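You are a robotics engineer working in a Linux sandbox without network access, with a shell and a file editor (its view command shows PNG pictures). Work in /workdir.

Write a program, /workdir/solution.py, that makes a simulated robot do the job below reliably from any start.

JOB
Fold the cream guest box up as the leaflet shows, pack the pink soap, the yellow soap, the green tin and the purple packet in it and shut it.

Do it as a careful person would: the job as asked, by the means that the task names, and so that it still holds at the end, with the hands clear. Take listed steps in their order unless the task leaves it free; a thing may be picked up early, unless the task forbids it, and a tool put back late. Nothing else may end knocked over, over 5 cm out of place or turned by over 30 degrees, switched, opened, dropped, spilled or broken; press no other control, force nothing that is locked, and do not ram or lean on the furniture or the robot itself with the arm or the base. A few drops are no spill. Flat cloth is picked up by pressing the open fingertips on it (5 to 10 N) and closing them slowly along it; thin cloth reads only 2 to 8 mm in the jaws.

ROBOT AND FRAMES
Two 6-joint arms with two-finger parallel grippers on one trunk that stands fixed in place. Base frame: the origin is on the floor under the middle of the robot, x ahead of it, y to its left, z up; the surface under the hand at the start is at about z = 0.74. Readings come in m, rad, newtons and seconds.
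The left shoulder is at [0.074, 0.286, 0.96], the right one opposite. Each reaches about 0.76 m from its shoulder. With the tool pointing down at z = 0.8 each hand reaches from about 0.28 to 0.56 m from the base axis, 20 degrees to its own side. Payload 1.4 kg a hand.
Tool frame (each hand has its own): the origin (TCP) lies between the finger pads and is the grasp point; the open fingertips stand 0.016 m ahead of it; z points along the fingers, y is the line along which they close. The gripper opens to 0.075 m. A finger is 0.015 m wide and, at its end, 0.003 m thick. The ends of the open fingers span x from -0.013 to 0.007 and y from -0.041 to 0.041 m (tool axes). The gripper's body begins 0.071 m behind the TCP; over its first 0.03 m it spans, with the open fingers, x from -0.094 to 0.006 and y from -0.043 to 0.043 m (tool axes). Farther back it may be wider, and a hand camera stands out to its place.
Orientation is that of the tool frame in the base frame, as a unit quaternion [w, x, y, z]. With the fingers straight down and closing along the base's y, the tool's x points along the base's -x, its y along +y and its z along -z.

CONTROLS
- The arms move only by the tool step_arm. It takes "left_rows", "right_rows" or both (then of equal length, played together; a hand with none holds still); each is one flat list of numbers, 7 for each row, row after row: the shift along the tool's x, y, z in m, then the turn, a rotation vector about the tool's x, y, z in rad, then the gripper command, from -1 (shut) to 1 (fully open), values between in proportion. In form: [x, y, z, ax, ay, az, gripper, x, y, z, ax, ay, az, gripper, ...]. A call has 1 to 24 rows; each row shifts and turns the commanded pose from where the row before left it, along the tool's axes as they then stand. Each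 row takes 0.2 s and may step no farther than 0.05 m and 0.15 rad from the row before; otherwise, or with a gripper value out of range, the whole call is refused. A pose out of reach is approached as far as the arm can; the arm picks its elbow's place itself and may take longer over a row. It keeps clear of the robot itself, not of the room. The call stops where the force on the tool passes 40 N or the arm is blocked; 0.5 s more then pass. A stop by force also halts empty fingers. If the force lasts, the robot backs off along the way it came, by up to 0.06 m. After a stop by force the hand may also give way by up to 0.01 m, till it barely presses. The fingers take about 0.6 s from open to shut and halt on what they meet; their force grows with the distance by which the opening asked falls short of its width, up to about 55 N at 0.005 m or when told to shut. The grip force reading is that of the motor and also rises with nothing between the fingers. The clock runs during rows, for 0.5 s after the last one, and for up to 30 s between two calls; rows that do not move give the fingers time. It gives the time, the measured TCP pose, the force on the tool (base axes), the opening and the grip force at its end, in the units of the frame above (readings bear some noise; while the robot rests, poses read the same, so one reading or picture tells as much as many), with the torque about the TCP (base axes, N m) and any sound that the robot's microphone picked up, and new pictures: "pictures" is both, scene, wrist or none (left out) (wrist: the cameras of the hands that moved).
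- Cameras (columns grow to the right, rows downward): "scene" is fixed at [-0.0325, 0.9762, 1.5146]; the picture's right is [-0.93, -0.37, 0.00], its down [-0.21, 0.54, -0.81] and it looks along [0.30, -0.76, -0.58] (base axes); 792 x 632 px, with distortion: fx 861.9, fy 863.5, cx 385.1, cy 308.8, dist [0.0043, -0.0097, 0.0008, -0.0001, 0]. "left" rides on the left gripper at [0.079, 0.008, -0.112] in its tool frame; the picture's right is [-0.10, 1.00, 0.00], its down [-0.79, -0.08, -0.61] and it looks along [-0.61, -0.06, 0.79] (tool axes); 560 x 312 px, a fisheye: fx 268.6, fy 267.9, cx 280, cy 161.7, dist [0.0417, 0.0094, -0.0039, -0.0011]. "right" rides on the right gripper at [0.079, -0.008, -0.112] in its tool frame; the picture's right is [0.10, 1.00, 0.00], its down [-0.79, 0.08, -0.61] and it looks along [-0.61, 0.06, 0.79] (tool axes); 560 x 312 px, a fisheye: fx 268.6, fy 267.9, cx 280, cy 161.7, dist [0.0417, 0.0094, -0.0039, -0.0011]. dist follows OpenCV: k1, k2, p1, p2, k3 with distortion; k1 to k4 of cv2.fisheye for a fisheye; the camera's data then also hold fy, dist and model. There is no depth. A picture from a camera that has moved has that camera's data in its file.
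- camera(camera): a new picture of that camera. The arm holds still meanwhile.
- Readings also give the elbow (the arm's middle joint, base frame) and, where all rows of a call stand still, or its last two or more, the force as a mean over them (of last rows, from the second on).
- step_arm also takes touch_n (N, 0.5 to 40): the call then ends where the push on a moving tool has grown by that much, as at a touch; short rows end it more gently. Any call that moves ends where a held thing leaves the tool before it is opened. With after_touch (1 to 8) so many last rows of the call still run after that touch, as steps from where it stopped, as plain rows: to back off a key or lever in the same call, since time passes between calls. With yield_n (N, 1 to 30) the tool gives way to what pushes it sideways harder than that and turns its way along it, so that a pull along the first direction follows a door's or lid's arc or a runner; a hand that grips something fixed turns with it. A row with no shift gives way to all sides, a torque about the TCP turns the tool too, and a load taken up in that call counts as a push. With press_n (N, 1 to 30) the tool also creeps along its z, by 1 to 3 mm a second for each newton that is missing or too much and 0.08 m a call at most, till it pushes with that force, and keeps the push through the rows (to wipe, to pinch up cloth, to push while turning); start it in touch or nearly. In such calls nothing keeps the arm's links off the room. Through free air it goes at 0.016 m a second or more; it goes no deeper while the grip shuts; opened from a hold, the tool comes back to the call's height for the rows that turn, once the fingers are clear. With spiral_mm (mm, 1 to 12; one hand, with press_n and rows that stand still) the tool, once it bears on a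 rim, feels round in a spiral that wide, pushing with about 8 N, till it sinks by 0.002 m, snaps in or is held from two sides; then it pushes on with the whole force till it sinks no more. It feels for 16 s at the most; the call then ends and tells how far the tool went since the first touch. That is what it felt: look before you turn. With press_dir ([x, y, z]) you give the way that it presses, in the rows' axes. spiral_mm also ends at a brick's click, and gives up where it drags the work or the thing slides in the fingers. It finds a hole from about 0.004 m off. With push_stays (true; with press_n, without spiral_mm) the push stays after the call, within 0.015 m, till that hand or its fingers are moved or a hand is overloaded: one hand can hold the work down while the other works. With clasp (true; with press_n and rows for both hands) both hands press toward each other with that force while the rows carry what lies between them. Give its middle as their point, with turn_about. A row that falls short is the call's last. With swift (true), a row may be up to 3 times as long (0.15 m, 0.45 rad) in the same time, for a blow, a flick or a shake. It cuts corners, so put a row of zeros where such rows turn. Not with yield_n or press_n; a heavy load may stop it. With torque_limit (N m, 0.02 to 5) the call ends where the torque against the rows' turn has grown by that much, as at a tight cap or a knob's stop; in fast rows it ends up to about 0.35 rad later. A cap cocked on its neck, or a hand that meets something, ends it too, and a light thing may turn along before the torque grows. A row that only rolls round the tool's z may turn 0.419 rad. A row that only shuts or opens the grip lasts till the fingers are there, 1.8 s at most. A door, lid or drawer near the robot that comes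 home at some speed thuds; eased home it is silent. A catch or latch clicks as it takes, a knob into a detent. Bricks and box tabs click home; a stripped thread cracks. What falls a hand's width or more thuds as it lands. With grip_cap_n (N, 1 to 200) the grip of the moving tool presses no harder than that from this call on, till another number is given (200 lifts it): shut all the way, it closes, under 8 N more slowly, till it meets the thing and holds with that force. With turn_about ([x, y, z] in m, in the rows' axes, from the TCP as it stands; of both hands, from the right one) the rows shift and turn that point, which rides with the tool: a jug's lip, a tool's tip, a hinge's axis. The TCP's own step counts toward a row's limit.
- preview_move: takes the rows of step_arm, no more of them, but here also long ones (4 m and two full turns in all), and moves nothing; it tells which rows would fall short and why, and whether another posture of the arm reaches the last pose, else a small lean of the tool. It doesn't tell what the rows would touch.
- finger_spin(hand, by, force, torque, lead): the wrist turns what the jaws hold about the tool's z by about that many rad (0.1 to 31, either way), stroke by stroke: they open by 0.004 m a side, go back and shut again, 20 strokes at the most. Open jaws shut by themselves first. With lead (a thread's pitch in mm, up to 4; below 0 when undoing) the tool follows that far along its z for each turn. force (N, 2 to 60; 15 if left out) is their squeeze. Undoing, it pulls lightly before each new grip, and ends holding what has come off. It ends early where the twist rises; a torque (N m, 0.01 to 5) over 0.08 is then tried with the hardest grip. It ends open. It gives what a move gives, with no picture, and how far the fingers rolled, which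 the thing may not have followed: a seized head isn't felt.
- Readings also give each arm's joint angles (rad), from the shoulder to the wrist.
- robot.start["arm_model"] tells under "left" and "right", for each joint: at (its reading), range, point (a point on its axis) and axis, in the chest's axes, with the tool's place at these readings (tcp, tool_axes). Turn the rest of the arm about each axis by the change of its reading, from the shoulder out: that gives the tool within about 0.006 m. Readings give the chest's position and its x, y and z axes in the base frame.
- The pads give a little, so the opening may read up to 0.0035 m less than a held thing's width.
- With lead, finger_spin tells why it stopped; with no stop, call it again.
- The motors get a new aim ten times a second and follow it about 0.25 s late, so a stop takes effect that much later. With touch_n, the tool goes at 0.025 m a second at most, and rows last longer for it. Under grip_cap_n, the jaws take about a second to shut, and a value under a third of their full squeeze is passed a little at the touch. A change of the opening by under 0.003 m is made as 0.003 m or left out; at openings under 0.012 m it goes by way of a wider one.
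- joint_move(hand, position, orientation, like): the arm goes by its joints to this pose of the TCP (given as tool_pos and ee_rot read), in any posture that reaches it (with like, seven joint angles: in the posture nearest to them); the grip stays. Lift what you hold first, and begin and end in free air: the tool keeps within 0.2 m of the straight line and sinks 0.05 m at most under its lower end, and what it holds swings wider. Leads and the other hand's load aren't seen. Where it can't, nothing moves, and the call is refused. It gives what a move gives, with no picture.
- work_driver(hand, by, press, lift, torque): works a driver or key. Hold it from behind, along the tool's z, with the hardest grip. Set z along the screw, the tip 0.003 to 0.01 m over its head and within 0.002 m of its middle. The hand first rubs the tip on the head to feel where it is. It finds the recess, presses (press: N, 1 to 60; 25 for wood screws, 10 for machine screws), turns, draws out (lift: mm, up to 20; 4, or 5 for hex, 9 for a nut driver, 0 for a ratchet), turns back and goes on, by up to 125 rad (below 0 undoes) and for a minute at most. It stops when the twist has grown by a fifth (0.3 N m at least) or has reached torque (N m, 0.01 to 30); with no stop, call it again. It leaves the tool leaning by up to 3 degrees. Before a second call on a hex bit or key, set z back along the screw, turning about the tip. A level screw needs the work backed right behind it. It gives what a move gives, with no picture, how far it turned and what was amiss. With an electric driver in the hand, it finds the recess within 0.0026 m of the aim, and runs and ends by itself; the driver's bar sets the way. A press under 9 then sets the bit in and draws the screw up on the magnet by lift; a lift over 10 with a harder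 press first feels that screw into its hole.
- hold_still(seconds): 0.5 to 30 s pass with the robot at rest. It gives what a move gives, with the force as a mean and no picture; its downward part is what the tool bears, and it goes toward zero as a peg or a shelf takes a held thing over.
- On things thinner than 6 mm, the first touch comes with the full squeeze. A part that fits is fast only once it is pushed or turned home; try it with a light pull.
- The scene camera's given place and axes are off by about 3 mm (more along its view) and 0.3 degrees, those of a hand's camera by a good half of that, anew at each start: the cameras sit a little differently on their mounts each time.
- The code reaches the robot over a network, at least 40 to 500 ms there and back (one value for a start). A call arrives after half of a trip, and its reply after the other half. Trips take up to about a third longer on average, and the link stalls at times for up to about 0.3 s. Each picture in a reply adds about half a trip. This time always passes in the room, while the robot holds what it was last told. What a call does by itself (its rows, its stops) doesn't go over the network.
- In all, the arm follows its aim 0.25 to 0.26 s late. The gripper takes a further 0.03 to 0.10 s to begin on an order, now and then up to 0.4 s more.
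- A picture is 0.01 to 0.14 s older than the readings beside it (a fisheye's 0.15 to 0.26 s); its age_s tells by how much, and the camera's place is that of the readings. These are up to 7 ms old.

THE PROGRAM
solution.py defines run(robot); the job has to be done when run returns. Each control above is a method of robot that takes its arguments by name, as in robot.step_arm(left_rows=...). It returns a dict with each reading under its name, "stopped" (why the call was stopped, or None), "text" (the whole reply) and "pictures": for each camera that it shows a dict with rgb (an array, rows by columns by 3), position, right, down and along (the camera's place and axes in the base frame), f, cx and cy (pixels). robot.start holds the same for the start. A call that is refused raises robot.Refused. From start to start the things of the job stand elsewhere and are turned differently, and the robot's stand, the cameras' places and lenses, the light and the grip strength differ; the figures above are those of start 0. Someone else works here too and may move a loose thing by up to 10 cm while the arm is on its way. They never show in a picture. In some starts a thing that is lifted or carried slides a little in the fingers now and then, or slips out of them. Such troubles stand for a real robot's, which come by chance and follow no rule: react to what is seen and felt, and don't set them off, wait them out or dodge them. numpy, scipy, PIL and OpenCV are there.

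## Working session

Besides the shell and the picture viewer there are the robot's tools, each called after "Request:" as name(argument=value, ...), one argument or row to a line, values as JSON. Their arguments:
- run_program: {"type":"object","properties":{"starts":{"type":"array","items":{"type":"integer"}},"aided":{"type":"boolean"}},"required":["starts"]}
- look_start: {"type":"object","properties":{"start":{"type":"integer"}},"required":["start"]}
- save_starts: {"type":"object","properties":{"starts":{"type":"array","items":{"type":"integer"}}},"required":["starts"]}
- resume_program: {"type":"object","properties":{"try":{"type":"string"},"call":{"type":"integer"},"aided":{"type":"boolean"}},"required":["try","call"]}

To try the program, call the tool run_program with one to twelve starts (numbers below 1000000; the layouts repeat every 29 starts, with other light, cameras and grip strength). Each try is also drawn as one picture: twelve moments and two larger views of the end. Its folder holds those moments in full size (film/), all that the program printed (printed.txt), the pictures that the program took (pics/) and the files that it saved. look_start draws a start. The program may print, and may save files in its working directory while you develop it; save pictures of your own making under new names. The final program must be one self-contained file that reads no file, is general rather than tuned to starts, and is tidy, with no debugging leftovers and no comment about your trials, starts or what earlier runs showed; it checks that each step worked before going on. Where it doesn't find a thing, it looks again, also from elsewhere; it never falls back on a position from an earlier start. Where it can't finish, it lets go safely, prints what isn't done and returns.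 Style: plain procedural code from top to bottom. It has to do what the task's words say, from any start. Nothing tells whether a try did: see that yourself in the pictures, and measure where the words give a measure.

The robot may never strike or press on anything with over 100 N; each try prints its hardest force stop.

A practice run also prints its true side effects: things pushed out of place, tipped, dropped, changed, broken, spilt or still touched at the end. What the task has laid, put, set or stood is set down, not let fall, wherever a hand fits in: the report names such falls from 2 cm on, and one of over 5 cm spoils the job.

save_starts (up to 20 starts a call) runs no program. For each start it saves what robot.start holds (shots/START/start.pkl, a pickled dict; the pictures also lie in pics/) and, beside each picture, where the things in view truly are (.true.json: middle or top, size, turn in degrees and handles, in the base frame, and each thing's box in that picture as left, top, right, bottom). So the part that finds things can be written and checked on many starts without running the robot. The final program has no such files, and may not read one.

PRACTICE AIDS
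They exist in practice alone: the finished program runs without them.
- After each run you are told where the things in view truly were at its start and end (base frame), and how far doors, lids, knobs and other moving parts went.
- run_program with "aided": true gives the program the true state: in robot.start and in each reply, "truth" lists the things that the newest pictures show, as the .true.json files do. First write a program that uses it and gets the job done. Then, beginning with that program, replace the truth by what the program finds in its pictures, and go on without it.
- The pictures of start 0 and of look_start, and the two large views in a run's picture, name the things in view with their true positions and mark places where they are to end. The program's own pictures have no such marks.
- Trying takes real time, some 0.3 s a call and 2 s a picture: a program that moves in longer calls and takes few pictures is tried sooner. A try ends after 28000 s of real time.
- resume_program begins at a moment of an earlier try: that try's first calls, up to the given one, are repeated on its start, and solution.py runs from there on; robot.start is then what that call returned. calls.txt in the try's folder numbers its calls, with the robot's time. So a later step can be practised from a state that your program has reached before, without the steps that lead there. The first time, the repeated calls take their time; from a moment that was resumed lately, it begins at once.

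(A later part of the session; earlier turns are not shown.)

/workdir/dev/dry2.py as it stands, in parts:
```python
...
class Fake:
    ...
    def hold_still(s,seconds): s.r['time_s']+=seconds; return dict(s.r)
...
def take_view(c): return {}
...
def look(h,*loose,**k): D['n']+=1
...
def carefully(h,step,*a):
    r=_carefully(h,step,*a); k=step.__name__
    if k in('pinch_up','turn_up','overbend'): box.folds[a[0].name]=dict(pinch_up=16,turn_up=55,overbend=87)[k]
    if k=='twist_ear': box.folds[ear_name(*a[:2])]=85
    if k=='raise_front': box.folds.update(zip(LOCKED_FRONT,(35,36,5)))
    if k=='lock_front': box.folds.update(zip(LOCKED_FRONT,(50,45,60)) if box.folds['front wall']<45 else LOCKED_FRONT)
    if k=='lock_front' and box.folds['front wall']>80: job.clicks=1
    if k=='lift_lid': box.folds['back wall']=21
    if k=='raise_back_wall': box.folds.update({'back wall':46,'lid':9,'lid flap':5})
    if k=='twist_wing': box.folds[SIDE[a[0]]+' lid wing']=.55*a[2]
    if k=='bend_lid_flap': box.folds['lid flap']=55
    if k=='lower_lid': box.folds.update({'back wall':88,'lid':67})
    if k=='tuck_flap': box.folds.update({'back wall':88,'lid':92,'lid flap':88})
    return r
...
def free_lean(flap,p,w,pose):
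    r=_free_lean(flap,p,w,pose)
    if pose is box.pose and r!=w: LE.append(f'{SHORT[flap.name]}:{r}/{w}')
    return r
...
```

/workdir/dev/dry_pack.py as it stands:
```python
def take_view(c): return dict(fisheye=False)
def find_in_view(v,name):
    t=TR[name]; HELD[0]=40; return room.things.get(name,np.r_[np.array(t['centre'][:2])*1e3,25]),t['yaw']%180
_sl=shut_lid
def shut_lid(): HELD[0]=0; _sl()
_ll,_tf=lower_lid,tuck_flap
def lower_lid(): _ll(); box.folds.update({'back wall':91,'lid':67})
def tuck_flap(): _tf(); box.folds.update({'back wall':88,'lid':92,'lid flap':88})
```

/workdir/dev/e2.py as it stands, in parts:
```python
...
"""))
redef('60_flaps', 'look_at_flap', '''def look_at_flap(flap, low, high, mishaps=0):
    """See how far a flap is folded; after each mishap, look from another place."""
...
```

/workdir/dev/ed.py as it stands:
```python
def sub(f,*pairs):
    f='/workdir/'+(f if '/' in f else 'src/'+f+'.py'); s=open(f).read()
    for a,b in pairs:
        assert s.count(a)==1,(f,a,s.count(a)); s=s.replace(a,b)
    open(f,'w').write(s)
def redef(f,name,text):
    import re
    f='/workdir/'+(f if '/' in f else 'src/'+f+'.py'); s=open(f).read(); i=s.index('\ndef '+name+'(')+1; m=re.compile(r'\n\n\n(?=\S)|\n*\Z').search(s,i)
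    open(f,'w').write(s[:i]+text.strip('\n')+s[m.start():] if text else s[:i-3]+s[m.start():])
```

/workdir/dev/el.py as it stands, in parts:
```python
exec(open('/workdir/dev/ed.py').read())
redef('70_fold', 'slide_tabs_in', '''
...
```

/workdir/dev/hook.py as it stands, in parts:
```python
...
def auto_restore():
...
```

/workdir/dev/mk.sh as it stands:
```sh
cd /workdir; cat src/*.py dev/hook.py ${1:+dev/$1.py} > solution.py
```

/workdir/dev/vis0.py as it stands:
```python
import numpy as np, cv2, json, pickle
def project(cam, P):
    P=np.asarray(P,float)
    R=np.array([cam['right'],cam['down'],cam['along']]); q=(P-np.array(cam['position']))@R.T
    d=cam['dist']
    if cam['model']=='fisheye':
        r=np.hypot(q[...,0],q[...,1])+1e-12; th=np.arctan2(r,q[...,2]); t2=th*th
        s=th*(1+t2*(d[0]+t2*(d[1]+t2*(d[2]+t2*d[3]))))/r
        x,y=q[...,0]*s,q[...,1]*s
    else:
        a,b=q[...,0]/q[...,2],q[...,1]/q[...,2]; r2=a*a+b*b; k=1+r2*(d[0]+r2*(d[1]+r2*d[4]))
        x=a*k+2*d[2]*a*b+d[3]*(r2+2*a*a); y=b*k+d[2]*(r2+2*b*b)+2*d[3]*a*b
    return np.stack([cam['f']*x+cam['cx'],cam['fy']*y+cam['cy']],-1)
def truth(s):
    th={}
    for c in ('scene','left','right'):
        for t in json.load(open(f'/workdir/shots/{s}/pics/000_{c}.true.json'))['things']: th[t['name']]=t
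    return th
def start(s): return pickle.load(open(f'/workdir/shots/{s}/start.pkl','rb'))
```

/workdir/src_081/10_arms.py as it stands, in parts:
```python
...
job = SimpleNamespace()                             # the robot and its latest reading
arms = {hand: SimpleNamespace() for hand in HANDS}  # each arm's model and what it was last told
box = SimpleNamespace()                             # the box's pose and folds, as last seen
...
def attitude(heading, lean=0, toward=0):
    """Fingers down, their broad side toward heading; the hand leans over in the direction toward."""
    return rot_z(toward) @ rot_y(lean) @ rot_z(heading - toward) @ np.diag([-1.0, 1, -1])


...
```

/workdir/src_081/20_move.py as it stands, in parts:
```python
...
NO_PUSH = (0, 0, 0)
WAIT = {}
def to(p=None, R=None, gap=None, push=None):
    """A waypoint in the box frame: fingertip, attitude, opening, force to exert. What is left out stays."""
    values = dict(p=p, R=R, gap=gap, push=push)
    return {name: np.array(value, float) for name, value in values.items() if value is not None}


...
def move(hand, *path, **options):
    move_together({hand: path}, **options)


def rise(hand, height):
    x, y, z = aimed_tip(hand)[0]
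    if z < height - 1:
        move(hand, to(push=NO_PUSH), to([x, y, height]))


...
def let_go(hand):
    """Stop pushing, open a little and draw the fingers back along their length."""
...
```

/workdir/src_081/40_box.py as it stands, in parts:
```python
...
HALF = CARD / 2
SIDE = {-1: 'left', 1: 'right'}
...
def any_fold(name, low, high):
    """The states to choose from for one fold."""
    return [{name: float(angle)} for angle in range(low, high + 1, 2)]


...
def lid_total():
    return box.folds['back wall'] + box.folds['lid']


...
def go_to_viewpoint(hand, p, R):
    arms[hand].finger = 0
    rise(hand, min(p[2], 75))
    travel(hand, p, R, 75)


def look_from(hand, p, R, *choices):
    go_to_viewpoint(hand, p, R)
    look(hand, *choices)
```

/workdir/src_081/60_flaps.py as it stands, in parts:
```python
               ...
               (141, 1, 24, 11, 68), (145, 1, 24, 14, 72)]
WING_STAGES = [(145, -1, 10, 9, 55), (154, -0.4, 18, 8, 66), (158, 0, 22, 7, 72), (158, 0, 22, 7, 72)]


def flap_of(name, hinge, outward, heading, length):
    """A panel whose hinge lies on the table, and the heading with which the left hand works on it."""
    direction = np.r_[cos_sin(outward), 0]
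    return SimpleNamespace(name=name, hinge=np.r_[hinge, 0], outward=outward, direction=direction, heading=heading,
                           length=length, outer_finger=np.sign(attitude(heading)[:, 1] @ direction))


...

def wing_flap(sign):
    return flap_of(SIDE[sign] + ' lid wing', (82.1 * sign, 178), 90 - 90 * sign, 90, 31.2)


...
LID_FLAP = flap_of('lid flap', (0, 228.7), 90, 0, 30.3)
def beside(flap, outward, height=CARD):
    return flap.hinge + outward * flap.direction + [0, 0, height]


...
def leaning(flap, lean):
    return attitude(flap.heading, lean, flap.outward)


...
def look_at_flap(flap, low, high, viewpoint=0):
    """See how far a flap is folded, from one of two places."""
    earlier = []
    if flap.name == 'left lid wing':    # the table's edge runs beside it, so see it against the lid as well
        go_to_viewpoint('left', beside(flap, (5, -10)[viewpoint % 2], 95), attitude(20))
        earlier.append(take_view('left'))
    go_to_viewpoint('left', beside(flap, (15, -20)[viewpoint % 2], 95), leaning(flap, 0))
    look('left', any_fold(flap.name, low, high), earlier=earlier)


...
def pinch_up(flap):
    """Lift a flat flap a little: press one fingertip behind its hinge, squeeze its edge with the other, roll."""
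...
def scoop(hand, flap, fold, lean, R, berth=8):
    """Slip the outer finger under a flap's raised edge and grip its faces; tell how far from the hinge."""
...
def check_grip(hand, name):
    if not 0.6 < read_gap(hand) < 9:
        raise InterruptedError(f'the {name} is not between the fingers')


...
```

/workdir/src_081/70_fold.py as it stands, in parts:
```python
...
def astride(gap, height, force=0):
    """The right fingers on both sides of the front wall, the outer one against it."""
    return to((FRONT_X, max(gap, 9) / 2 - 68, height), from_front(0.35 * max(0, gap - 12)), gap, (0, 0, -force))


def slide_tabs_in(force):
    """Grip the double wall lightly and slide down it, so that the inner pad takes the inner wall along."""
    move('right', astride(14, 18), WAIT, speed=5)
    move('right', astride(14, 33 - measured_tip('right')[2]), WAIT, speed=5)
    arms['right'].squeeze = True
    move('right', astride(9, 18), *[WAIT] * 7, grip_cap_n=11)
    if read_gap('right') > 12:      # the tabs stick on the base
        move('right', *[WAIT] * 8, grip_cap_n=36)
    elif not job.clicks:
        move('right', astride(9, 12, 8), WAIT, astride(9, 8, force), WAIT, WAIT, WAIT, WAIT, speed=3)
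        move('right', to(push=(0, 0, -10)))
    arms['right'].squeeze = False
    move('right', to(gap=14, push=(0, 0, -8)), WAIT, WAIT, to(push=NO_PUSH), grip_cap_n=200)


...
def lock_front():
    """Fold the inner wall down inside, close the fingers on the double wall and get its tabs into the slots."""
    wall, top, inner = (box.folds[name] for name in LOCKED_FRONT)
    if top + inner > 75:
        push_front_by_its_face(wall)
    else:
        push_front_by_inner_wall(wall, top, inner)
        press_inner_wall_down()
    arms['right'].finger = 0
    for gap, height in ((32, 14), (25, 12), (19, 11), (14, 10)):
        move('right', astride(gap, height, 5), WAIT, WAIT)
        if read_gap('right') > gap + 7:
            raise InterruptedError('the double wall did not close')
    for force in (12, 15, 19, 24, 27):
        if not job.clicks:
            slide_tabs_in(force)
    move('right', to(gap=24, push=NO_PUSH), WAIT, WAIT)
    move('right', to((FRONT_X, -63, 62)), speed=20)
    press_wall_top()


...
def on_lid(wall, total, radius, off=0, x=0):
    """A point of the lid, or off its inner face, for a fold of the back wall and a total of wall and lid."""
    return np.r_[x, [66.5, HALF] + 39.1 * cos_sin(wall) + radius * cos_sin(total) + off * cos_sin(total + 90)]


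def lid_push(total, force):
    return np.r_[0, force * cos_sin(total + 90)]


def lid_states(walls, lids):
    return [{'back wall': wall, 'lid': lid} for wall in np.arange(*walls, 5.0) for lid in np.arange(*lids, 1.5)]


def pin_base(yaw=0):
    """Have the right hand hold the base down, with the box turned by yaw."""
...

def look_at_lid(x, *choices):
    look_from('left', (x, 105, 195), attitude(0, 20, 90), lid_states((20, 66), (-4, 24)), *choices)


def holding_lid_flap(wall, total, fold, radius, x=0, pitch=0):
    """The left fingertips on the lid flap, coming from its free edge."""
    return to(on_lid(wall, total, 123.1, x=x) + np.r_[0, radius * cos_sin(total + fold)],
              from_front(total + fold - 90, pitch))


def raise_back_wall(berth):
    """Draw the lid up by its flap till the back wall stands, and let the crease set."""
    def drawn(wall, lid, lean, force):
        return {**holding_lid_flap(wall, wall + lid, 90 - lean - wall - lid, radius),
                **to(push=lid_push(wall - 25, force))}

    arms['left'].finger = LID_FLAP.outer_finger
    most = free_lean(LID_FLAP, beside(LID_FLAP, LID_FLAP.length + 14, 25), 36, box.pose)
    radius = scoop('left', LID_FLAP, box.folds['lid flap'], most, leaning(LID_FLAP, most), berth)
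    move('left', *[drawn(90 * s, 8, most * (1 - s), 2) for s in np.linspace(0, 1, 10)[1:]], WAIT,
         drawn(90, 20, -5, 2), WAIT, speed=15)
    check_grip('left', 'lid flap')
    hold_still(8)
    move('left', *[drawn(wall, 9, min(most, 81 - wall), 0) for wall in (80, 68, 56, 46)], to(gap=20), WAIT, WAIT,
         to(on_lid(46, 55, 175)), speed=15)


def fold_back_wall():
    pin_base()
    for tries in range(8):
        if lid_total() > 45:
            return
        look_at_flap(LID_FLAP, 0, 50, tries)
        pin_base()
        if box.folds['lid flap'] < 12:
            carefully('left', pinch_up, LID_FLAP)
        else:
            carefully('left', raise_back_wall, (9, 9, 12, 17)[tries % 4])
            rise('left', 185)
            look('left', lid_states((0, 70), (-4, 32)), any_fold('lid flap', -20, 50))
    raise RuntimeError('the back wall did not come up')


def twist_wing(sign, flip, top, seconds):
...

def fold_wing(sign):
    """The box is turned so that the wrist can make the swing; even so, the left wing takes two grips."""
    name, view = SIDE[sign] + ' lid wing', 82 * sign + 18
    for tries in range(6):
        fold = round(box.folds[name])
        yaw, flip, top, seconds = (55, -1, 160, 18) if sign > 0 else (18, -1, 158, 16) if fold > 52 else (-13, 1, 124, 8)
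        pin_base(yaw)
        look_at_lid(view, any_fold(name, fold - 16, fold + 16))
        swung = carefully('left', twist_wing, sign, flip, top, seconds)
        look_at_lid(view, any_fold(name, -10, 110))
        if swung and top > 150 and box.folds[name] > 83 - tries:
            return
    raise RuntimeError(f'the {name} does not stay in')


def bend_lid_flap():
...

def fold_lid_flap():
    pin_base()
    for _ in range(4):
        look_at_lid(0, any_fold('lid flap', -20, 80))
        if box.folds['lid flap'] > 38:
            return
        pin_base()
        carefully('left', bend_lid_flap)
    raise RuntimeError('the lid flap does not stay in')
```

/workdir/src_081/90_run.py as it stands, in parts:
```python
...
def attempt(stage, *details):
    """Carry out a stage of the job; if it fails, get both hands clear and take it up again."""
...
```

```bash
cd /workdir && for s in 178 221 229 227; do echo "== $s"; awk '/MARK fold_back_wall/{g=1} /MARK pack_things/{g=0} g' runs/081_start$s/log.txt | grep -E 'LOOK.*BW' | sed 's/WT=[0-9()]* //; s/IW=[0-9()]* //; s/[lr][fb]e=[0-9()]* *//g' | cut -c1-120; done; cat dev/sl.py | head -30
```

```text
== 178
1049 LOOK38 389,144,2 e1.1,1.2,-0.3 292/0.64/4  BW=29(47) LID=32 fl=-1(1)
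1082 LOOK39 385,144,-13 e0.4,1.1,0.2 279/0.60/13  LS=90(90) BW=29(45) LID=32(5)
1100 LOOK40 385,142,-13 e0.6,2.5,-0.2 406/0.74/5  BW=44(45) LID=7 lw=1(0)
1134 LOOK41 385,144,-13 e1.6,0.8,0.1 425/0.73/12  BW=47(47) LID=2 lw=69
1192 LOOK43 388,144,18 e1.6,0.9,0.7 386/0.67/6  BW=45(45) LID=4 lw=69(70)
1232 LOOK44 389,144,20 e0.5,0.7,-0.5 372/0.65/3  BW=46(46) LID=5 lw=94
1289 LOOK46 396,145,56 e0.1,0.7,-0.0 354/0.69/13  BW=44(43) LID=3(4) rw=1(0)
1333 LOOK47 395,145,57 e1.2,0.3,0.1 360/0.66/13  BW=45(45) LID=4 rw=88(92)
1387 LOOK49 379,146,0 e1.0,1.9,0.0 349/0.70/30  BW=42(43) LID=7 fl=-13(-3)
1418 LOOK50 379,146,-0 e1.8,2.6,-0.4 342/0.67/23  BW=34(42) LID=17 fl=46(57)
== 221
718 LOOK32 369,137,3 e2.1,0.7,0.1 261/0.72/10  BW=48(47) LID=1 fl=-2(2)
761 LOOK34 374,142,-13 e0.8,0.4,-0.1 407/0.74/6  BW=44(44) LID=1 lw=3(0)
792 LOOK35 374,142,-14 e0.6,0.9,0.5 412/0.73/15  BW=47(46) LID=-2 lw=69(69)
838 LOOK37 379,143,18 e-0.2,-1.2,0.0 340/0.63/9  BW=46(45) LID=-2 lw=73(69)
876 LOOK38 379,141,18 e0.7,0.4,0.6 372/0.68/3  BW=46(46) LID=0 lw=97(93)
930 LOOK40 396,143,55 e1.8,0.7,-0.3 295/0.67/2 387/0.63/3  BW=30(43) LID=15(-1) rw=14(0)
986 LOOK41 397,142,55 e2.0,0.5,0.6 325/0.70/1 395/0.61/0 494/0.61/3  BW=31(44) LID=18(0) rw=85(93)
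1016 LOOK42 367,142,-1 e2.2,0.8,0.4 390/0.74/24  LS=91(90) BW=31(43) LID=18(0)
1033 LOOK43 368,142,-0 e2.0,0.9,0.0 344/0.72/28  BW=41(43) LID=4 fl=-5(-3)
1061 LOOK44 369,142,-1 e0.7,1.2,-0.6 335/0.66/22  BW=42(43) LID=3 fl=56(58)
== 229
734 LOOK30 376,143,1 e1.1,2.4,-0.6 265/0.76/10  BW=48(47) LID=4 fl=-3(-0)
786 LOOK32 371,146,-13 e0.1,3.2,-0.1 335/0.68/4  BW=43(45) LID=6 lw=-0(0)
818 LOOK33 371,146,-13 e1.3,2.7,-0.1 315/0.62/9  BW=45(46) LID=3 lw=72 fl=-3(2)
867 LOOK35 378,141,18 e1.2,2.0,-0.3 349/0.69/9  BW=44(44) LID=3 lw=68(69) fl=-3(2)
909 LOOK36 377,141,19 e1.5,1.4,-0.2 372/0.70/5  BW=44(44) LID=4 lw=96
961 LOOK38 395,143,56 e3.2,2.0,-0.2 355/0.74/7  BW=43(42) LID=2(3) rw=1(0)
1005 LOOK39 396,142,57 e0.5,2.8,-0.0 323/0.64/4  BW=50(46) LID=-3 rw=93(91)
1037 LOOK40 368,147,-0 e0.2,0.4,0.0 331/0.65/28  LS=92(90) BW=50(44) LID=-3(2)
1055 LOOK41 368,145,-0 e0.3,2.5,-0.2 308/0.73/23  BW=41(44) LID=8 fl=-24(-3)
1086 LOOK42 368,144,0 e1.2,3.0,-0.4 312/0.73/15  BW=41(43) LID=9 fl=45(57)
== 227
806 LOOK30 366,140,1 e0.5,3.3,-0.7 274/0.69/12  BW=46(47) LID=8 fl=-5(1)
860 LOOK32 371,144,-13 e-0.3,2.9,0.1 392/0.70/3  BW=44(45) LID=6 lw=-5(0) fl=-5(1)
894 LOOK33 372,145,-13 e-0.2,2.1,0.3 397/0.68/12  BW=47(47) LID=3 lw=69
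948 LOOK35 371,147,18 e0.1,0.7,-0.1 344/0.60/12  BW=44(45) LID=5 lw=69(69)
988 LOOK36 371,148,19 e0.6,0.6,0.5 353/0.61/6  BW=45(46) LID=6 lw=96
1050 LOOK38 395,144,55 e0.9,1.8,0.6 329/0.65/10  BW=41(44) LID=8(4) rw=0(0)
1094 LOOK39 396,143,55 e1.5,2.0,0.8 299/0.61/5  BW=43(45) LID=7 rw=91(92)
1148 LOOK41 363,147,-0 e0.2,1.7,0.4 303/0.63/19  BW=41(43) LID=10 fl=-23(-3)
1181 LOOK42 363,145,-0 e-0.4,4.3,0.1 306/0.62/17  BW=39(43) LID=13 fl=42(56)
"""show looks: python3 dev/sl.py run_start:n ..."""
exec(open('/workdir/dev/load.py').read())
ims=[]
for a in sys.argv[1:]:
    r,n=a.split(':'); d=pickle.load(open(f'/workdir/runs/{r}/look{int(n):02d}.pkl','rb'))
    ims+=[draw(dict(v,edges=edge_maps(v['rgb'])),*d['after']) for v in d['views']]
sheet(ims,3,560)
```

```bash
cd /workdir && cat > dev/em.py <<'EOF'
exec(open('/workdir/dev/ed.py').read())
redef('70_fold', 'slide_tabs_in', '''
def slide_tabs_in(grip):
    """Shut the double wall, ease the grip and slide down, so that the inner pad takes the inner wall along."""
    move('right', astride(14, 18), WAIT, speed=5)
    arms['right'].squeeze = True
    move('right', astride(9, 18), *[WAIT] * 7, grip_cap_n=32)
    move('right', WAIT, WAIT, astride(9, 12, 8), WAIT, speed=3, grip_cap_n=grip)
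    move('right', astride(9, 8, 12), WAIT, WAIT, speed=3)
    arms['right'].squeeze = False
    move('right', to(gap=14, push=(0, 0, -8)), WAIT, WAIT, to(push=NO_PUSH), grip_cap_n=200)
''')
sub('70_fold', ("""    for force in (12, 15, 19, 24, 27):
        if not job.clicks:
            slide_tabs_in(force)
""", """    for grip in (10, 8, 10, 6, 10, 8):
        if not job.clicks:
            slide_tabs_in(grip)
"""))
redef('70_fold', 'look_at_lid', '''
def look_at_lid(name, low, high):
    """See how far the lid is up, and the fold of one of its wings or of its flap."""
    look_from('left', (100 if name == 'right lid wing' else -64, 105, 195), attitude(0, 20, 90),
              lid_states((0, 62), (-2, 12)), any_fold(name, round(low), round(high)))
''')
redef('70_fold', 'raise_back_wall', '''
def raise_back_wall(berth):
    """Draw the lid up by its flap till the back wall stands, and let the crease set."""
    def drawn(wall, lid, lean, force):
        return {**holding_lid_flap(wall, wall + lid, 90 - lean - wall - lid, radius),
                **to(push=lid_push(wall - 25, force))}

    arms['left'].finger = LID_FLAP.outer_finger
    most = free_lean(LID_FLAP, beside(LID_FLAP, LID_FLAP.length + 14, 25), 36, box.pose)
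    flap, fold, start = LID_FLAP, box.folds['lid flap'], 0.1
    if lid_total() > 4:     # part way up already: wall, lid and flap are scooped up as one
        _, y, z = holding_lid_flap(box.folds['back wall'], lid_total(), fold, flap.length)['p'] - [0, 66.5, HALF]
        flap, fold, start = flap_of(flap.name, (0, 66.5), 90, 0, np.hypot(y, z)), np.degrees(np.arctan2(z, y)), 0.6
    radius = LID_FLAP.length - flap.length + scoop('left', flap, fold, most, leaning(flap, most), berth)
    move('left', *[drawn(90 * s, 8, most * (1 - s), 2) for s in np.linspace(start, 1, 9)], WAIT,
         drawn(90, 20, -5, 2), WAIT, speed=15)
    check_grip('left', flap.name)
    hold_still(8)
    move('left', *[drawn(wall, 9, min(most, 81 - wall), 0) for wall in (80, 68, 56, 46)], to(gap=20), WAIT, WAIT,
         to(on_lid(46, 55, 175)), speed=15)
''')
redef('70_fold', 'fold_back_wall', '''
def fold_back_wall():
    for tries in range(8):
        pin_base()
        if lid_total() <= 4:
            look_at_flap(LID_FLAP, 0, 50, tries // 2)
            if box.folds['lid flap'] < 12:
                carefully('left', pinch_up, LID_FLAP)
                continue
        raised = carefully('left', raise_back_wall, (9, 9, 12, 17)[tries % 4])
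        rise('left', 195)
        look_at_lid('lid flap', -8, 12 if raised else 50)
        if raised and lid_total() > 34:
            return
    raise RuntimeError('the back wall did not come up')
''')
redef('70_fold', 'fold_wing', '''
def fold_wing(sign):
    """The box is turned so that the wrist can make the swing; even so, the left wing takes two grips."""
    name = SIDE[sign] + ' lid wing'
    for tries in range(6):
        fold = box.folds[name]
        yaw, flip, top, seconds = (55, -1, 160, 18) if sign > 0 else (18, -1, 158, 16) if fold > 52 else (-13, 1, 124, 8)
        pin_base(yaw)
        look_at_lid(name, fold - 8, fold + 8)
        swung = carefully('left', twist_wing, sign, flip, top, seconds)
        look_at_lid(name, -10, 110)
        if swung and top > 150 and box.folds[name] > 81 - tries:
            return
    raise RuntimeError(f'the {name} does not stay in')
''')
redef('70_fold', 'fold_lid_flap', '''
def fold_lid_flap():
    for _ in range(4):
        fold = box.folds['lid flap']
        pin_base()
        look_at_lid('lid flap', fold - 8, fold + 8)
        bent = carefully('left', bend_lid_flap)
        look_at_lid('lid flap', -10, 70)
        if bent and box.folds['lid flap'] > 36:
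            return
    raise RuntimeError('the lid flap does not stay in')
''')
sub('60_flaps', ("""WING_STAGES = [(145, -1, 10, 9, 55), (154, -0.4, 18, 8, 66), (158, 0, 22, 7, 72), (158, 0, 22, 7, 72)]
""", ""), ("""    earlier = []
    if flap.name == 'left lid wing':    # the table's edge runs beside it, so see it against the lid as well
        go_to_viewpoint('left', beside(flap, (5, -10)[viewpoint % 2], 95), attitude(20))
        earlier.append(take_view('left'))
    go_to_viewpoint('left', beside(flap, (15, -20)[viewpoint % 2], 95), leaning(flap, 0))
    look('left', any_fold(flap.name, low, high), earlier=earlier)
""", """    look_from('left', beside(flap, (15, -20)[viewpoint % 2], 95), leaning(flap, 0), any_fold(flap.name, low, high))
"""))
redef('60_flaps', 'wing_flap', '')
EOF
python3 dev/em.py; grep -n "earlier\|go_to_viewpoint\|STAGES\|set_upright\|overbend" src/*.py | cut -c1-150
cat > dev/x8.py <<'EOF'
def main():
    name = auto_restore()
    if name == 'fold_front': attempt(fold_front)
    if SINK:
        pin_base(); look_at_flap(LID_FLAP, 0, 50); pinch_up(LID_FLAP); look_at_flap(LID_FLAP, 0, 50)
        r = scoop('left', LID_FLAP, box.folds['lid flap'], 36, leaning(LID_FLAP, 36), 9)
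        move('left', *[{**holding_lid_flap(w, w + 8, 46 - w, r), **to(push=lid_push(w - 25, 2))} for w in np.linspace(0, SINK, 5)], WAIT, speed=15)
        let_go('left'); rise('left', 195); look_at_lid('lid flap', -8, 50); fold_back_wall()
SINK = 30
EOF
sh dev/mk.sh x8; export OMP_NUM_THREADS=1 OPENBLAS_NUM_THREADS=1; python3 dev/dry2.py 1003 200 620 350 145
```

```text
src/40_box.py:244:def look(hand, *choices, earlier=()):
src/40_box.py:246:    earlier = list(earlier)
src/40_box.py:248:        views = [take_view(camera) for camera in (hand, 'scene', OTHER[hand])] + earlier
src/40_box.py:256:            earlier.append(views[0])
src/40_box.py:264:def go_to_viewpoint(hand, p, R):
src/40_box.py:271:    go_to_viewpoint(hand, p, R)
src/60_flaps.py:7:SIDE_STAGES = [(136, -1, 10, 8.5, 50), (137, -0.4, 18, 8.5, 54), (138, 1, 24, 9, 60), (138, 1, 24, 9, 60),
src/60_flaps.py:207:def overbend(flap, stages, seconds):
src/60_flaps.py:237:def set_upright(flap, span, stages, seconds):
src/60_flaps.py:255:        elif carefully('left', overbend, flap, stages[:-1] + [harder], seconds):
src/70_fold.py:16:    set_upright(side_flap(sign), (84.5, 95), SIDE_STAGES, 14)
cal 4 4
39 PLAN 329,206,-15 -> 329,206,-15 right side -90 work 350,145,0
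1265 PRINT the box is folded, packed and shut
cal 10 10 looks 49 RS:20.25/36 LS:0/36 LS:0/10
   rise<unpin<free_hands lid 17
   together<tuck_flap<tuck_flap apart 15
```

```bash
cd /workdir && grep "MARK fold_front" runs/081_start{189,187,178,180,184}/log.txt
```

```text
runs/081_start189/log.txt:562 MARK fold_front call 292
runs/081_start187/log.txt:473 MARK fold_front call 275
runs/081_start178/log.txt:595 MARK fold_front call 312
runs/081_start180/log.txt:600 MARK fold_front call 315
runs/081_start184/log.txt:482 MARK fold_front call 289
```

```bash
cd /workdir && ls && ls src dev | head -120 && wc -l src/*.py && ls runs | tail -15 && cat dev/x8.py && cat dev/mk.sh
```

```text
dev
pics
runs
shots
solution.py
src
src_079
src_081
src_table
start0
v
dev:
air.py
air2.py
air3.py
air4.py
air5.py
ana.py
ana2.py
ana3.py
ana4.py
banked_079.py
base.py
chk.py
cmp.py
cmq.py
col.py
cov.py
cz.py
dry.py
dry2.py
dry_pack.py
e1.py
e2.py
e3.py
e4.py
e5.py
e6.py
e7.py
e8.py
ed.py
ef.py
eg.py
eh.py
ei.py
ej.py
ek.py
el.py
em.py
ends.py
ev.py
f2.py
fitcal.py
fl.sh
hook.py
kin.py
le.py
lg.sh
lib.py
lint.py
lk.py
lk2.py
load.py
mk.sh
mkset.py
mont.py
prim.py
rc.py
reach.py
rf.py
sc.py
sf.py
sg.py
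sl.py
srch.py
st.py
st2.py
sum.sh
sv.py
tc.py
var_b.py
var_c.py
vis0.py
x1.py
x2.py
x3.py
x4.py
x5.py
x6.py
x7.py
x8.py

src:
10_arms.py
20_move.py
30_see.py
40_box.py
50_cal.py
60_flaps.py
65_place.py
70_fold.py
80_pack.py
85_shut.py
90_run.py
   149 src/10_arms.py
   287 src/20_move.py
   150 src/30_see.py
   272 src/40_box.py
   115 src/50_cal.py
   259 src/60_flaps.py
   215 src/65_place.py
   382 src/70_fold.py
   317 src/80_pack.py
   125 src/85_shut.py
    64 src/90_run.py
  2335 total
080_start189
080_start190
080_start191
081_start170
081_start178
081_start180
081_start184
081_start187
081_start189
081_start190
081_start208
081_start217
081_start221
081_start227
081_start229
def main():
    name = auto_restore()
    if name == 'fold_front': attempt(fold_front)
    if SINK:
        pin_base(); look_at_flap(LID_FLAP, 0, 50); pinch_up(LID_FLAP); look_at_flap(LID_FLAP, 0, 50)
        r = scoop('left', LID_FLAP, box.folds['lid flap'], 36, leaning(LID_FLAP, 36), 9)
        move('left', *[{**holding_lid_flap(w, w + 8, 46 - w, r), **to(push=lid_push(w - 25, 2))} for w in np.linspace(0, SINK, 5)], WAIT, speed=15)
        let_go('left'); rise('left', 195); look_at_lid('lid flap', -8, 50); fold_back_wall()
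SINK = 30
cd /workdir; cat src/*.py dev/hook.py ${1:+dev/$1.py} > solution.py
```

```bash
cd /workdir && cat src/70_fold.py
```

```text
# ---------------------------------------------------------------------------------- sides and ears

def pin_front(sign, near_enough):
    """Hold the flat front down with the right hand, away from the side that the left hand works on."""
    if sign < 0:
        hold_down('right', (70, -138, CARD), attitude(15, 48, -85), 14, near_enough)
    else:
        hold_down('right', (-28, -138, CARD), attitude(-15, 45, -105), 14, near_enough)


def fold_side(sign):
    pin_front(sign, 14)
    stand_up(side_flap(sign))
    set_upright(side_flap(sign), (84.5, 95), SIDE_STAGES, 14)


def twist_ear(sign, end, top):
    """Grip an ear from above and swing it inward about its upright hinge."""
    def held(fold, flip, above=0, off=0):
        along = np.array([-sign, end, 0]) * np.r_[cos_sin(fold)[::-1], 0]
        inward = np.array([-sign, -end, 0]) * np.r_[cos_sin(fold), 0]
        p = np.array([86.5 * sign, 63 * end, 21.5 + 1.5 * flip + above]) + (39 + 3 * flip - 2 * end) * along
        return to(p - off * inward, np.c_[flip * along, np.cross([0, 0, -1], flip * along), [0, 0, -1]])

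    def ease(flip):
        way = [held(fold, flip) for fold in np.linspace(start, top, 7)]
        q, least = best_posture('left', way[0]['p'], way[0]['R'], 10, box.pose)
        for point in way:
            q, margin = posture('left', point['p'], point['R'], 10, q, box.pose)
            least = min(least, margin)
        return least

    arms['left'].finger = 0
    name = ear_name(sign, end)
    start = max(8, box.folds[name])
    splay = 38 * cos_sin(box.folds[SIDE[sign] + ' side'])[0] * cos_sin(start)[0] + 0.6 * (start - box.folds[name])
    flip = max((-1, 1), key=ease)
    travel('left', **held(start, flip, 46, splay / 2), gap=abs(splay) + 24)
    move('left', held(start, flip, 31, splay / 2), WAIT, held(start, flip, off=splay / 2), WAIT,
         {**held(start, flip), **to(gap=8)}, WAIT, to(gap=0), WAIT, WAIT, WAIT, speed=12)
    check_grip('left', name)
    move('left', *[held(fold, flip) for fold in np.linspace(start, top, 11)[1:]], WAIT)
    hold_still(10)
    move('left', *[held(fold, flip) for fold in np.linspace(top, 85, 5)[1:]], to(gap=18), WAIT, WAIT,
         held(85, flip, 50))


def ear_name(sign, end):
    return SIDE[sign] + (' front ear' if end < 0 else ' back ear')


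def look_at_ears(sign, *choices):
    look_from('left', (50 * sign - 10, 0, 100), attitude(0), *choices)


def fold_ear(sign, end):
    name = ear_name(sign, end)
    for top in (147, 152, 156):
        check_pin()
        carefully('left', twist_ear, sign, end, top)
        look_at_ears(sign, any_fold(name, -40, 130))
        if box.folds[name] > 77:
            return
    raise RuntimeError(f'the {name} does not stay in')


def fold_ears(sign):
    folds = {end: box.folds[ear_name(sign, end)] for end in (-sign, sign)}
    pin_front(sign, 28)
    look_at_ears(sign, *[any_fold(ear_name(sign, end), -50, 30 if fold == 0 else 110) for end, fold in folds.items()])
    for end in folds:
        if box.folds[ear_name(sign, end)] <= 77:
            fold_ear(sign, end)


# ---------------------------------------------------------------------------------- the front wall

FRONT_X = -10       # where the right hand works on the front, between the tabs
FRONT_VIEW = (-45, -126, 125), attitude(43, 30, 223)
LOCKED_FRONT = {'front wall': 89.0, 'wall top': 88.0, 'inner wall': 91.0}
FRONT_STATES = [LOCKED_FRONT] + [{'front wall': float(wall), 'wall top': min(0.9 * rest, 26 + 0.2 * rest),
                                  'inner wall': max(0.1 * rest, 0.8 * rest - 26)}
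                                 for wall in range(0, 58, 3) for rest in range(wall // 3, 70 + wall, 4)]


def from_front(lean, pitch=20):
    """The right hand's attitude for work on the front: it leans toward -y and toward the robot."""
    return rot_x(lean) @ rot_y(-pitch) @ attitude(0)


def on_inner_wall(wall, top, inner, radius, off=0):
    """A point of the inner wall for these folds of front wall, wall top and inner wall."""
    total = wall + top + inner
    y, z = ([66.5, HALF] + 39.1 * cos_sin(wall) + 6.8 * cos_sin(wall + top) + radius * cos_sin(total)
            + off * cos_sin(total - 90))
    return np.array([0, -y, z])


def lift_front_edge():
    for _ in range(6):
        look_at_flap(FRONT_FLAP, -4, 50)
        if box.folds['wall top'] + box.folds['inner wall'] > 8:
            return
        carefully('left', pinch_up, FRONT_FLAP)
        box.folds['inner wall'] = 3.0
    raise RuntimeError('the front edge did not come up')


def raise_front():
    """Grip the inner wall, crease the wall top, and draw the front wall up behind it."""
    def rolled(total, force):
        return to(on_inner_wall(5, total - 19, 14, radius), from_front(90 - total, pitch), push=(0, force, 0))

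    def drawn(wall, total, force):
        return to(on_inner_wall(wall, (total - wall) / 2, (total - wall) / 2, radius), from_front(90 - total, pitch),
                  push=np.r_[0, force * cos_sin(wall)[::-1]])

    flap = flap_of('inner wall', (0, -105.6), -90, 0, FRONT_FLAP.length)
    arms['right'].finger = flap.outer_finger
    for pitch in (20, 27, 34):      # the arm reaches farther if the hand leans toward it
        if can_hold('right', on_inner_wall(5, 84, 14, 34), from_front(-13, pitch), box.pose):
            break
    radius = scoop('right', flap, box.folds['wall top'] + box.folds['inner wall'], 40, from_front(40, pitch)) - 6.8
    arms['right'].squeeze = True
    move('right', rolled(52, 4), rolled(74, 4), WAIT)
    move('right', rolled(103, 1), WAIT)
    move('right', drawn(5, 100, 0), drawn(17, 96, 6), drawn(30, 94, 6), drawn(50, 92, 5), drawn(70, 90, 4),
         drawn(84, 88, 4), WAIT)
    move('right', drawn(65, 90, 2), drawn(42, 90, 0))
    arms['right'].squeeze = False
    move('right', to(gap=20), WAIT, WAIT, to(on_inner_wall(42, 24, 24, 55)))


def push_front_by_inner_wall(wall, top, inner):
    """Push the front wall upright with the back of the inner finger, so that the inner wall tips over the ears."""
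    def pushing(folds, force, off=HALF):
        return to(on_inner_wall(*folds, 32, off) + [FRONT_X, 0, 0], push=np.r_[0, force * cos_sin(sum(folds))[::-1]])

    arms['right'].finger = -FRONT_FLAP.outer_finger
    travel('right', on_inner_wall(wall, top, inner, 55, 12) + [FRONT_X, 0, 0], from_front(32), 42)
    move('right', pushing((wall, top, inner), 0, off=12))
    move('right', pushing((wall, top, inner), 0), pushing((65, 52, 10), 1), pushing((77, 66, 13), 2.5),
         to((FRONT_X, -33, 44), from_front(30), 44, (0, -0.5, -5.5)), WAIT, speed=10)


def push_front_by_its_face(wall):
    """Where the inner wall is creased already, the outer finger pushes the front up and the inner one it down."""
    def pushing(fold, force, off=HALF):
        y, z = [66.5, HALF] + 24 * cos_sin(fold) + off * cos_sin(fold - 90)
        return to((FRONT_X, -y, z), push=(0, force, 0))

    arms['right'].finger = FRONT_FLAP.outer_finger
    before = pushing(wall, 0, off=12)
    travel('right', before['p'] - 80 * from_front(42)[:, 2], from_front(42), 72)
    move('right', before, pushing(wall, 0), pushing(70, 2), pushing(84, 4), WAIT, speed=12)
    move('right', to(gap=56), to(gap=40), to((FRONT_X, -68, 24), from_front(20), 38), WAIT,
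         to((FRONT_X, -68, 21), from_front(0), 32, (0, 2.5, -3)), to((FRONT_X, -68, 12), gap=29), WAIT, speed=5, turn=5)


def press_inner_wall_down():
    """Bear on the inner wall ever harder, till its crease gives and the finger drops to the base."""
    for height in range(37, -20, -7):
        goal = measured_tip('right')[2] - 5
        if goal < 14:
            return
        inside = np.sqrt(max(0, 32 ** 2 - (43 - goal) ** 2))
        try:
            move('right', to((FRONT_X, inside - 61, height), from_front(np.clip(1.3 * (goal - 22), 0, 30)),
                             inside + 12, (0, -2 - (43 - goal) / 12, -7)))
        except InterruptedError:
            break
    if measured_tip('right')[2] > 24:
        raise InterruptedError('the inner wall did not go down')


def astride(gap, height, force=0):
    """The right fingers on both sides of the front wall, the outer one against it."""
    return to((FRONT_X, max(gap, 9) / 2 - 68, height), from_front(0.35 * max(0, gap - 12)), gap, (0, 0, -force))


def slide_tabs_in(grip):
    """Shut the double wall, ease the grip and slide down, so that the inner pad takes the inner wall along."""
    move('right', astride(14, 18), WAIT, speed=5)
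    arms['right'].squeeze = True
    move('right', astride(9, 18), *[WAIT] * 7, grip_cap_n=32)
    move('right', WAIT, WAIT, astride(9, 12, 8), WAIT, speed=3, grip_cap_n=grip)
    move('right', astride(9, 8, 12), WAIT, WAIT, speed=3)
    arms['right'].squeeze = False
    move('right', to(gap=14, push=(0, 0, -8)), WAIT, WAIT, to(push=NO_PUSH), grip_cap_n=200)


def press_wall_top():
    travel('right', (FRONT_X, -62, 60), from_front(0), 0)
    move('right', WAIT, to((FRONT_X, -62, 43)), to(push=(0, 1, -18)), WAIT, WAIT, speed=5)
    move('right', to(push=NO_PUSH), to((FRONT_X, -63, 85)), speed=20)


def lock_front():
    """Fold the inner wall down inside, close the fingers on the double wall and get its tabs into the slots."""
    wall, top, inner = (box.folds[name] for name in LOCKED_FRONT)
    if top + inner > 75:
        push_front_by_its_face(wall)
    else:
        push_front_by_inner_wall(wall, top, inner)
        press_inner_wall_down()
    arms['right'].finger = 0
    for gap, height in ((32, 14), (25, 12), (19, 11), (14, 10)):
        move('right', astride(gap, height, 5), WAIT, WAIT)
        if read_gap('right') > gap + 7:
            raise InterruptedError('the double wall did not close')
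    for grip in (10, 8, 10, 6, 10, 8):
        if not job.clicks:
            slide_tabs_in(grip)
    move('right', to(gap=24, push=NO_PUSH), WAIT, WAIT)
    move('right', to((FRONT_X, -63, 62)), speed=20)
    press_wall_top()


def fold_front():
    free_hands()
    bring_to_work_place(22)
    if box.folds['wall top'] + box.folds['inner wall'] <= 8:
        watch_box()
        lift_front_edge()
        job.clicks = 0
    pin('left', (-24, 24, CARD), attitude(0, 27, 90), 24)
    for _ in range(8):
        look_from('right', *FRONT_VIEW, FRONT_STATES)
        check_pin()
        wall = box.folds['front wall']
        carefully('right', raise_front if wall < 15 else lock_front if wall < 78 else press_wall_top)
        if job.clicks:
            box.folds.update(LOCKED_FRONT)
            box.folds.update({f'{side} {part}': 89.0 for side in SIDE.values() for part in ('side', 'front ear')})
            unpin('left')
            look_from('left', (0, 130, 90), attitude(45))
            return
    raise RuntimeError('the tabs of the front wall did not lock')


# ---------------------------------------------------------------------------------- the lid

def on_lid(wall, total, radius, off=0, x=0):
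    """A point of the lid, or off its inner face, for a fold of the back wall and a total of wall and lid."""
    return np.r_[x, [66.5, HALF] + 39.1 * cos_sin(wall) + radius * cos_sin(total) + off * cos_sin(total + 90)]


def lid_push(total, force):
    return np.r_[0, force * cos_sin(total + 90)]


def lid_states(walls, lids):
    return [{'back wall': wall, 'lid': lid} for wall in np.arange(*walls, 5.0) for lid in np.arange(*lids, 1.5)]


def pin_base(yaw=0):
    """Have the right hand hold the base down, with the box turned by yaw."""
    if room.work_place[2] != yaw or not arms['right'].pinning or has_slid('right'):
        free_hands()
        x, y, _ = room.folding_place
        room.work_place = np.array([np.clip(390, x, x + 0.4 * abs(yaw)), max(y - 40, EASIEST_PLACE[1]), yaw])
        bring_to_work_place(16)
        rise('left', 190)
        stand_by()
        pin('right', (10, 5, CARD), attitude(-25 - yaw, 38, -110 - yaw), 18)


def look_at_lid(name, low, high):
    """See how far the lid is up, and the fold of one of its wings or of its flap."""
    look_from('left', (100 if name == 'right lid wing' else -64, 105, 195), attitude(0, 20, 90),
              lid_states((0, 62), (-2, 12)), any_fold(name, round(low), round(high)))


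def holding_lid_flap(wall, total, fold, radius, x=0, pitch=0):
    """The left fingertips on the lid flap, coming from its free edge."""
    return to(on_lid(wall, total, 123.1, x=x) + np.r_[0, radius * cos_sin(total + fold)],
              from_front(total + fold - 90, pitch))


def raise_back_wall(berth):
    """Draw the lid up by its flap till the back wall stands, and let the crease set."""
    def drawn(wall, lid, lean, force):
        return {**holding_lid_flap(wall, wall + lid, 90 - lean - wall - lid, radius),
                **to(push=lid_push(wall - 25, force))}

    arms['left'].finger = LID_FLAP.outer_finger
    most = free_lean(LID_FLAP, beside(LID_FLAP, LID_FLAP.length + 14, 25), 36, box.pose)
    flap, fold, start = LID_FLAP, box.folds['lid flap'], 0.1
    if lid_total() > 4:     # part way up already: wall, lid and flap are scooped up as one
        _, y, z = holding_lid_flap(box.folds['back wall'], lid_total(), fold, flap.length)['p'] - [0, 66.5, HALF]
        flap, fold, start = flap_of(flap.name, (0, 66.5), 90, 0, np.hypot(y, z)), np.degrees(np.arctan2(z, y)), 0.6
    radius = LID_FLAP.length - flap.length + scoop('left', flap, fold, most, leaning(flap, most), berth)
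    move('left', *[drawn(90 * s, 8, most * (1 - s), 2) for s in np.linspace(start, 1, 9)], WAIT,
         drawn(90, 20, -5, 2), WAIT, speed=15)
    check_grip('left', flap.name)
    hold_still(8)
    move('left', *[drawn(wall, 9, min(most, 81 - wall), 0) for wall in (80, 68, 56, 46)], to(gap=20), WAIT, WAIT,
         to(on_lid(46, 55, 175)), speed=15)


def fold_back_wall():
    for tries in range(8):
        pin_base()
        if lid_total() <= 4:
            look_at_flap(LID_FLAP, 0, 50, tries // 2)
            if box.folds['lid flap'] < 12:
                carefully('left', pinch_up, LID_FLAP)
                continue
        raised = carefully('left', raise_back_wall, (9, 9, 12, 17)[tries % 4])
        rise('left', 195)
        look_at_lid('lid flap', -8, 12 if raised else 50)
        if raised and lid_total() > 34:
            return
    raise RuntimeError('the back wall did not come up')


def twist_wing(sign, flip, top, seconds):
    """Grip a wing by its upper end and swing it inward about its hinge, with the lid held half way up."""
    def held(fold, back=0, wall=50, total=57):
        along = np.r_[0, cos_sin(total)]
        across = cos_sin(fold) @ [[sign, 0, 0], np.r_[0, cos_sin(total + 90)]]
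        x, z = flip * cos_sin(-28) @ [across, along], -cos_sin(62) @ [across, along]
        return to(on_lid(wall, total, 88, x=82.1 * sign) + 16 * across - back * z, np.c_[x, np.cross(z, x), z])

    arms['left'].finger = 0
    name = SIDE[sign] + ' lid wing'
    start, seen = box.folds[name], (box.folds['back wall'], lid_total())
    travel('left', **held(start, 55, *seen), gap=36)
    move('left', held(start, 30, *seen), WAIT, held(start, 0, *seen), WAIT, to(gap=8), WAIT, to(gap=0), *[WAIT] * 3,
         speed=12)
    check_grip('left', name)
    move('left', *[held(fold) for fold in np.linspace(start, top, 13)], WAIT, speed=12)
    check_grip('left', name)
    hold_still(seconds)
    move('left', *[held(fold) for fold in np.linspace(top, 0.6 * top, 6)[1:]], held(0.6 * top, 0, *seen), to(gap=22),
         WAIT, WAIT, held(0.6 * top, 55, *seen))


def fold_wing(sign):
    """The box is turned so that the wrist can make the swing; even so, the left wing takes two grips."""
    name = SIDE[sign] + ' lid wing'
    for tries in range(6):
        fold = box.folds[name]
        yaw, flip, top, seconds = (55, -1, 160, 18) if sign > 0 else (18, -1, 158, 16) if fold > 52 else (-13, 1, 124, 8)
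        pin_base(yaw)
        look_at_lid(name, fold - 8, fold + 8)
        swung = carefully('left', twist_wing, sign, flip, top, seconds)
        look_at_lid(name, -10, 110)
        if swung and top > 150 and box.folds[name] > 81 - tries:
            return
    raise RuntimeError(f'the {name} does not stay in')


def bend_lid_flap():
    """Grip the flap of the raised lid and roll it inward; the lid leans back to make room for the hand."""
    def held(fold, radius=12):
        share = max(0, fold - 40) / 60
        return holding_lid_flap(wall + share * (38 - wall), total + share * (46 - total), fold, radius, 35, 15)

    arms['left'].finger = 0
    wall, total, start = box.folds['back wall'], lid_total(), box.folds['lid flap']
    rise('left', 190)
    travel('left', **held(start, 62), gap=36)
    move('left', held(start, 40), WAIT, held(start), WAIT, to(gap=8), WAIT, to(gap=0), WAIT, WAIT, WAIT, speed=12)
    check_grip('left', 'lid flap')
    move('left', *[held(fold) for fold in np.linspace(start, 98, 9)[1:]], WAIT)
    hold_still(10)
    move('left', held(85), held(70), held(55), to(gap=26), WAIT, WAIT, held(55, 76))


def fold_lid_flap():
    for _ in range(4):
        fold = box.folds['lid flap']
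        pin_base()
        look_at_lid('lid flap', fold - 8, fold + 8)
        bent = carefully('left', bend_lid_flap)
        look_at_lid('lid flap', -10, 70)
        if bent and box.folds['lid flap'] > 36:
            return
    raise RuntimeError('the lid flap does not stay in')
```

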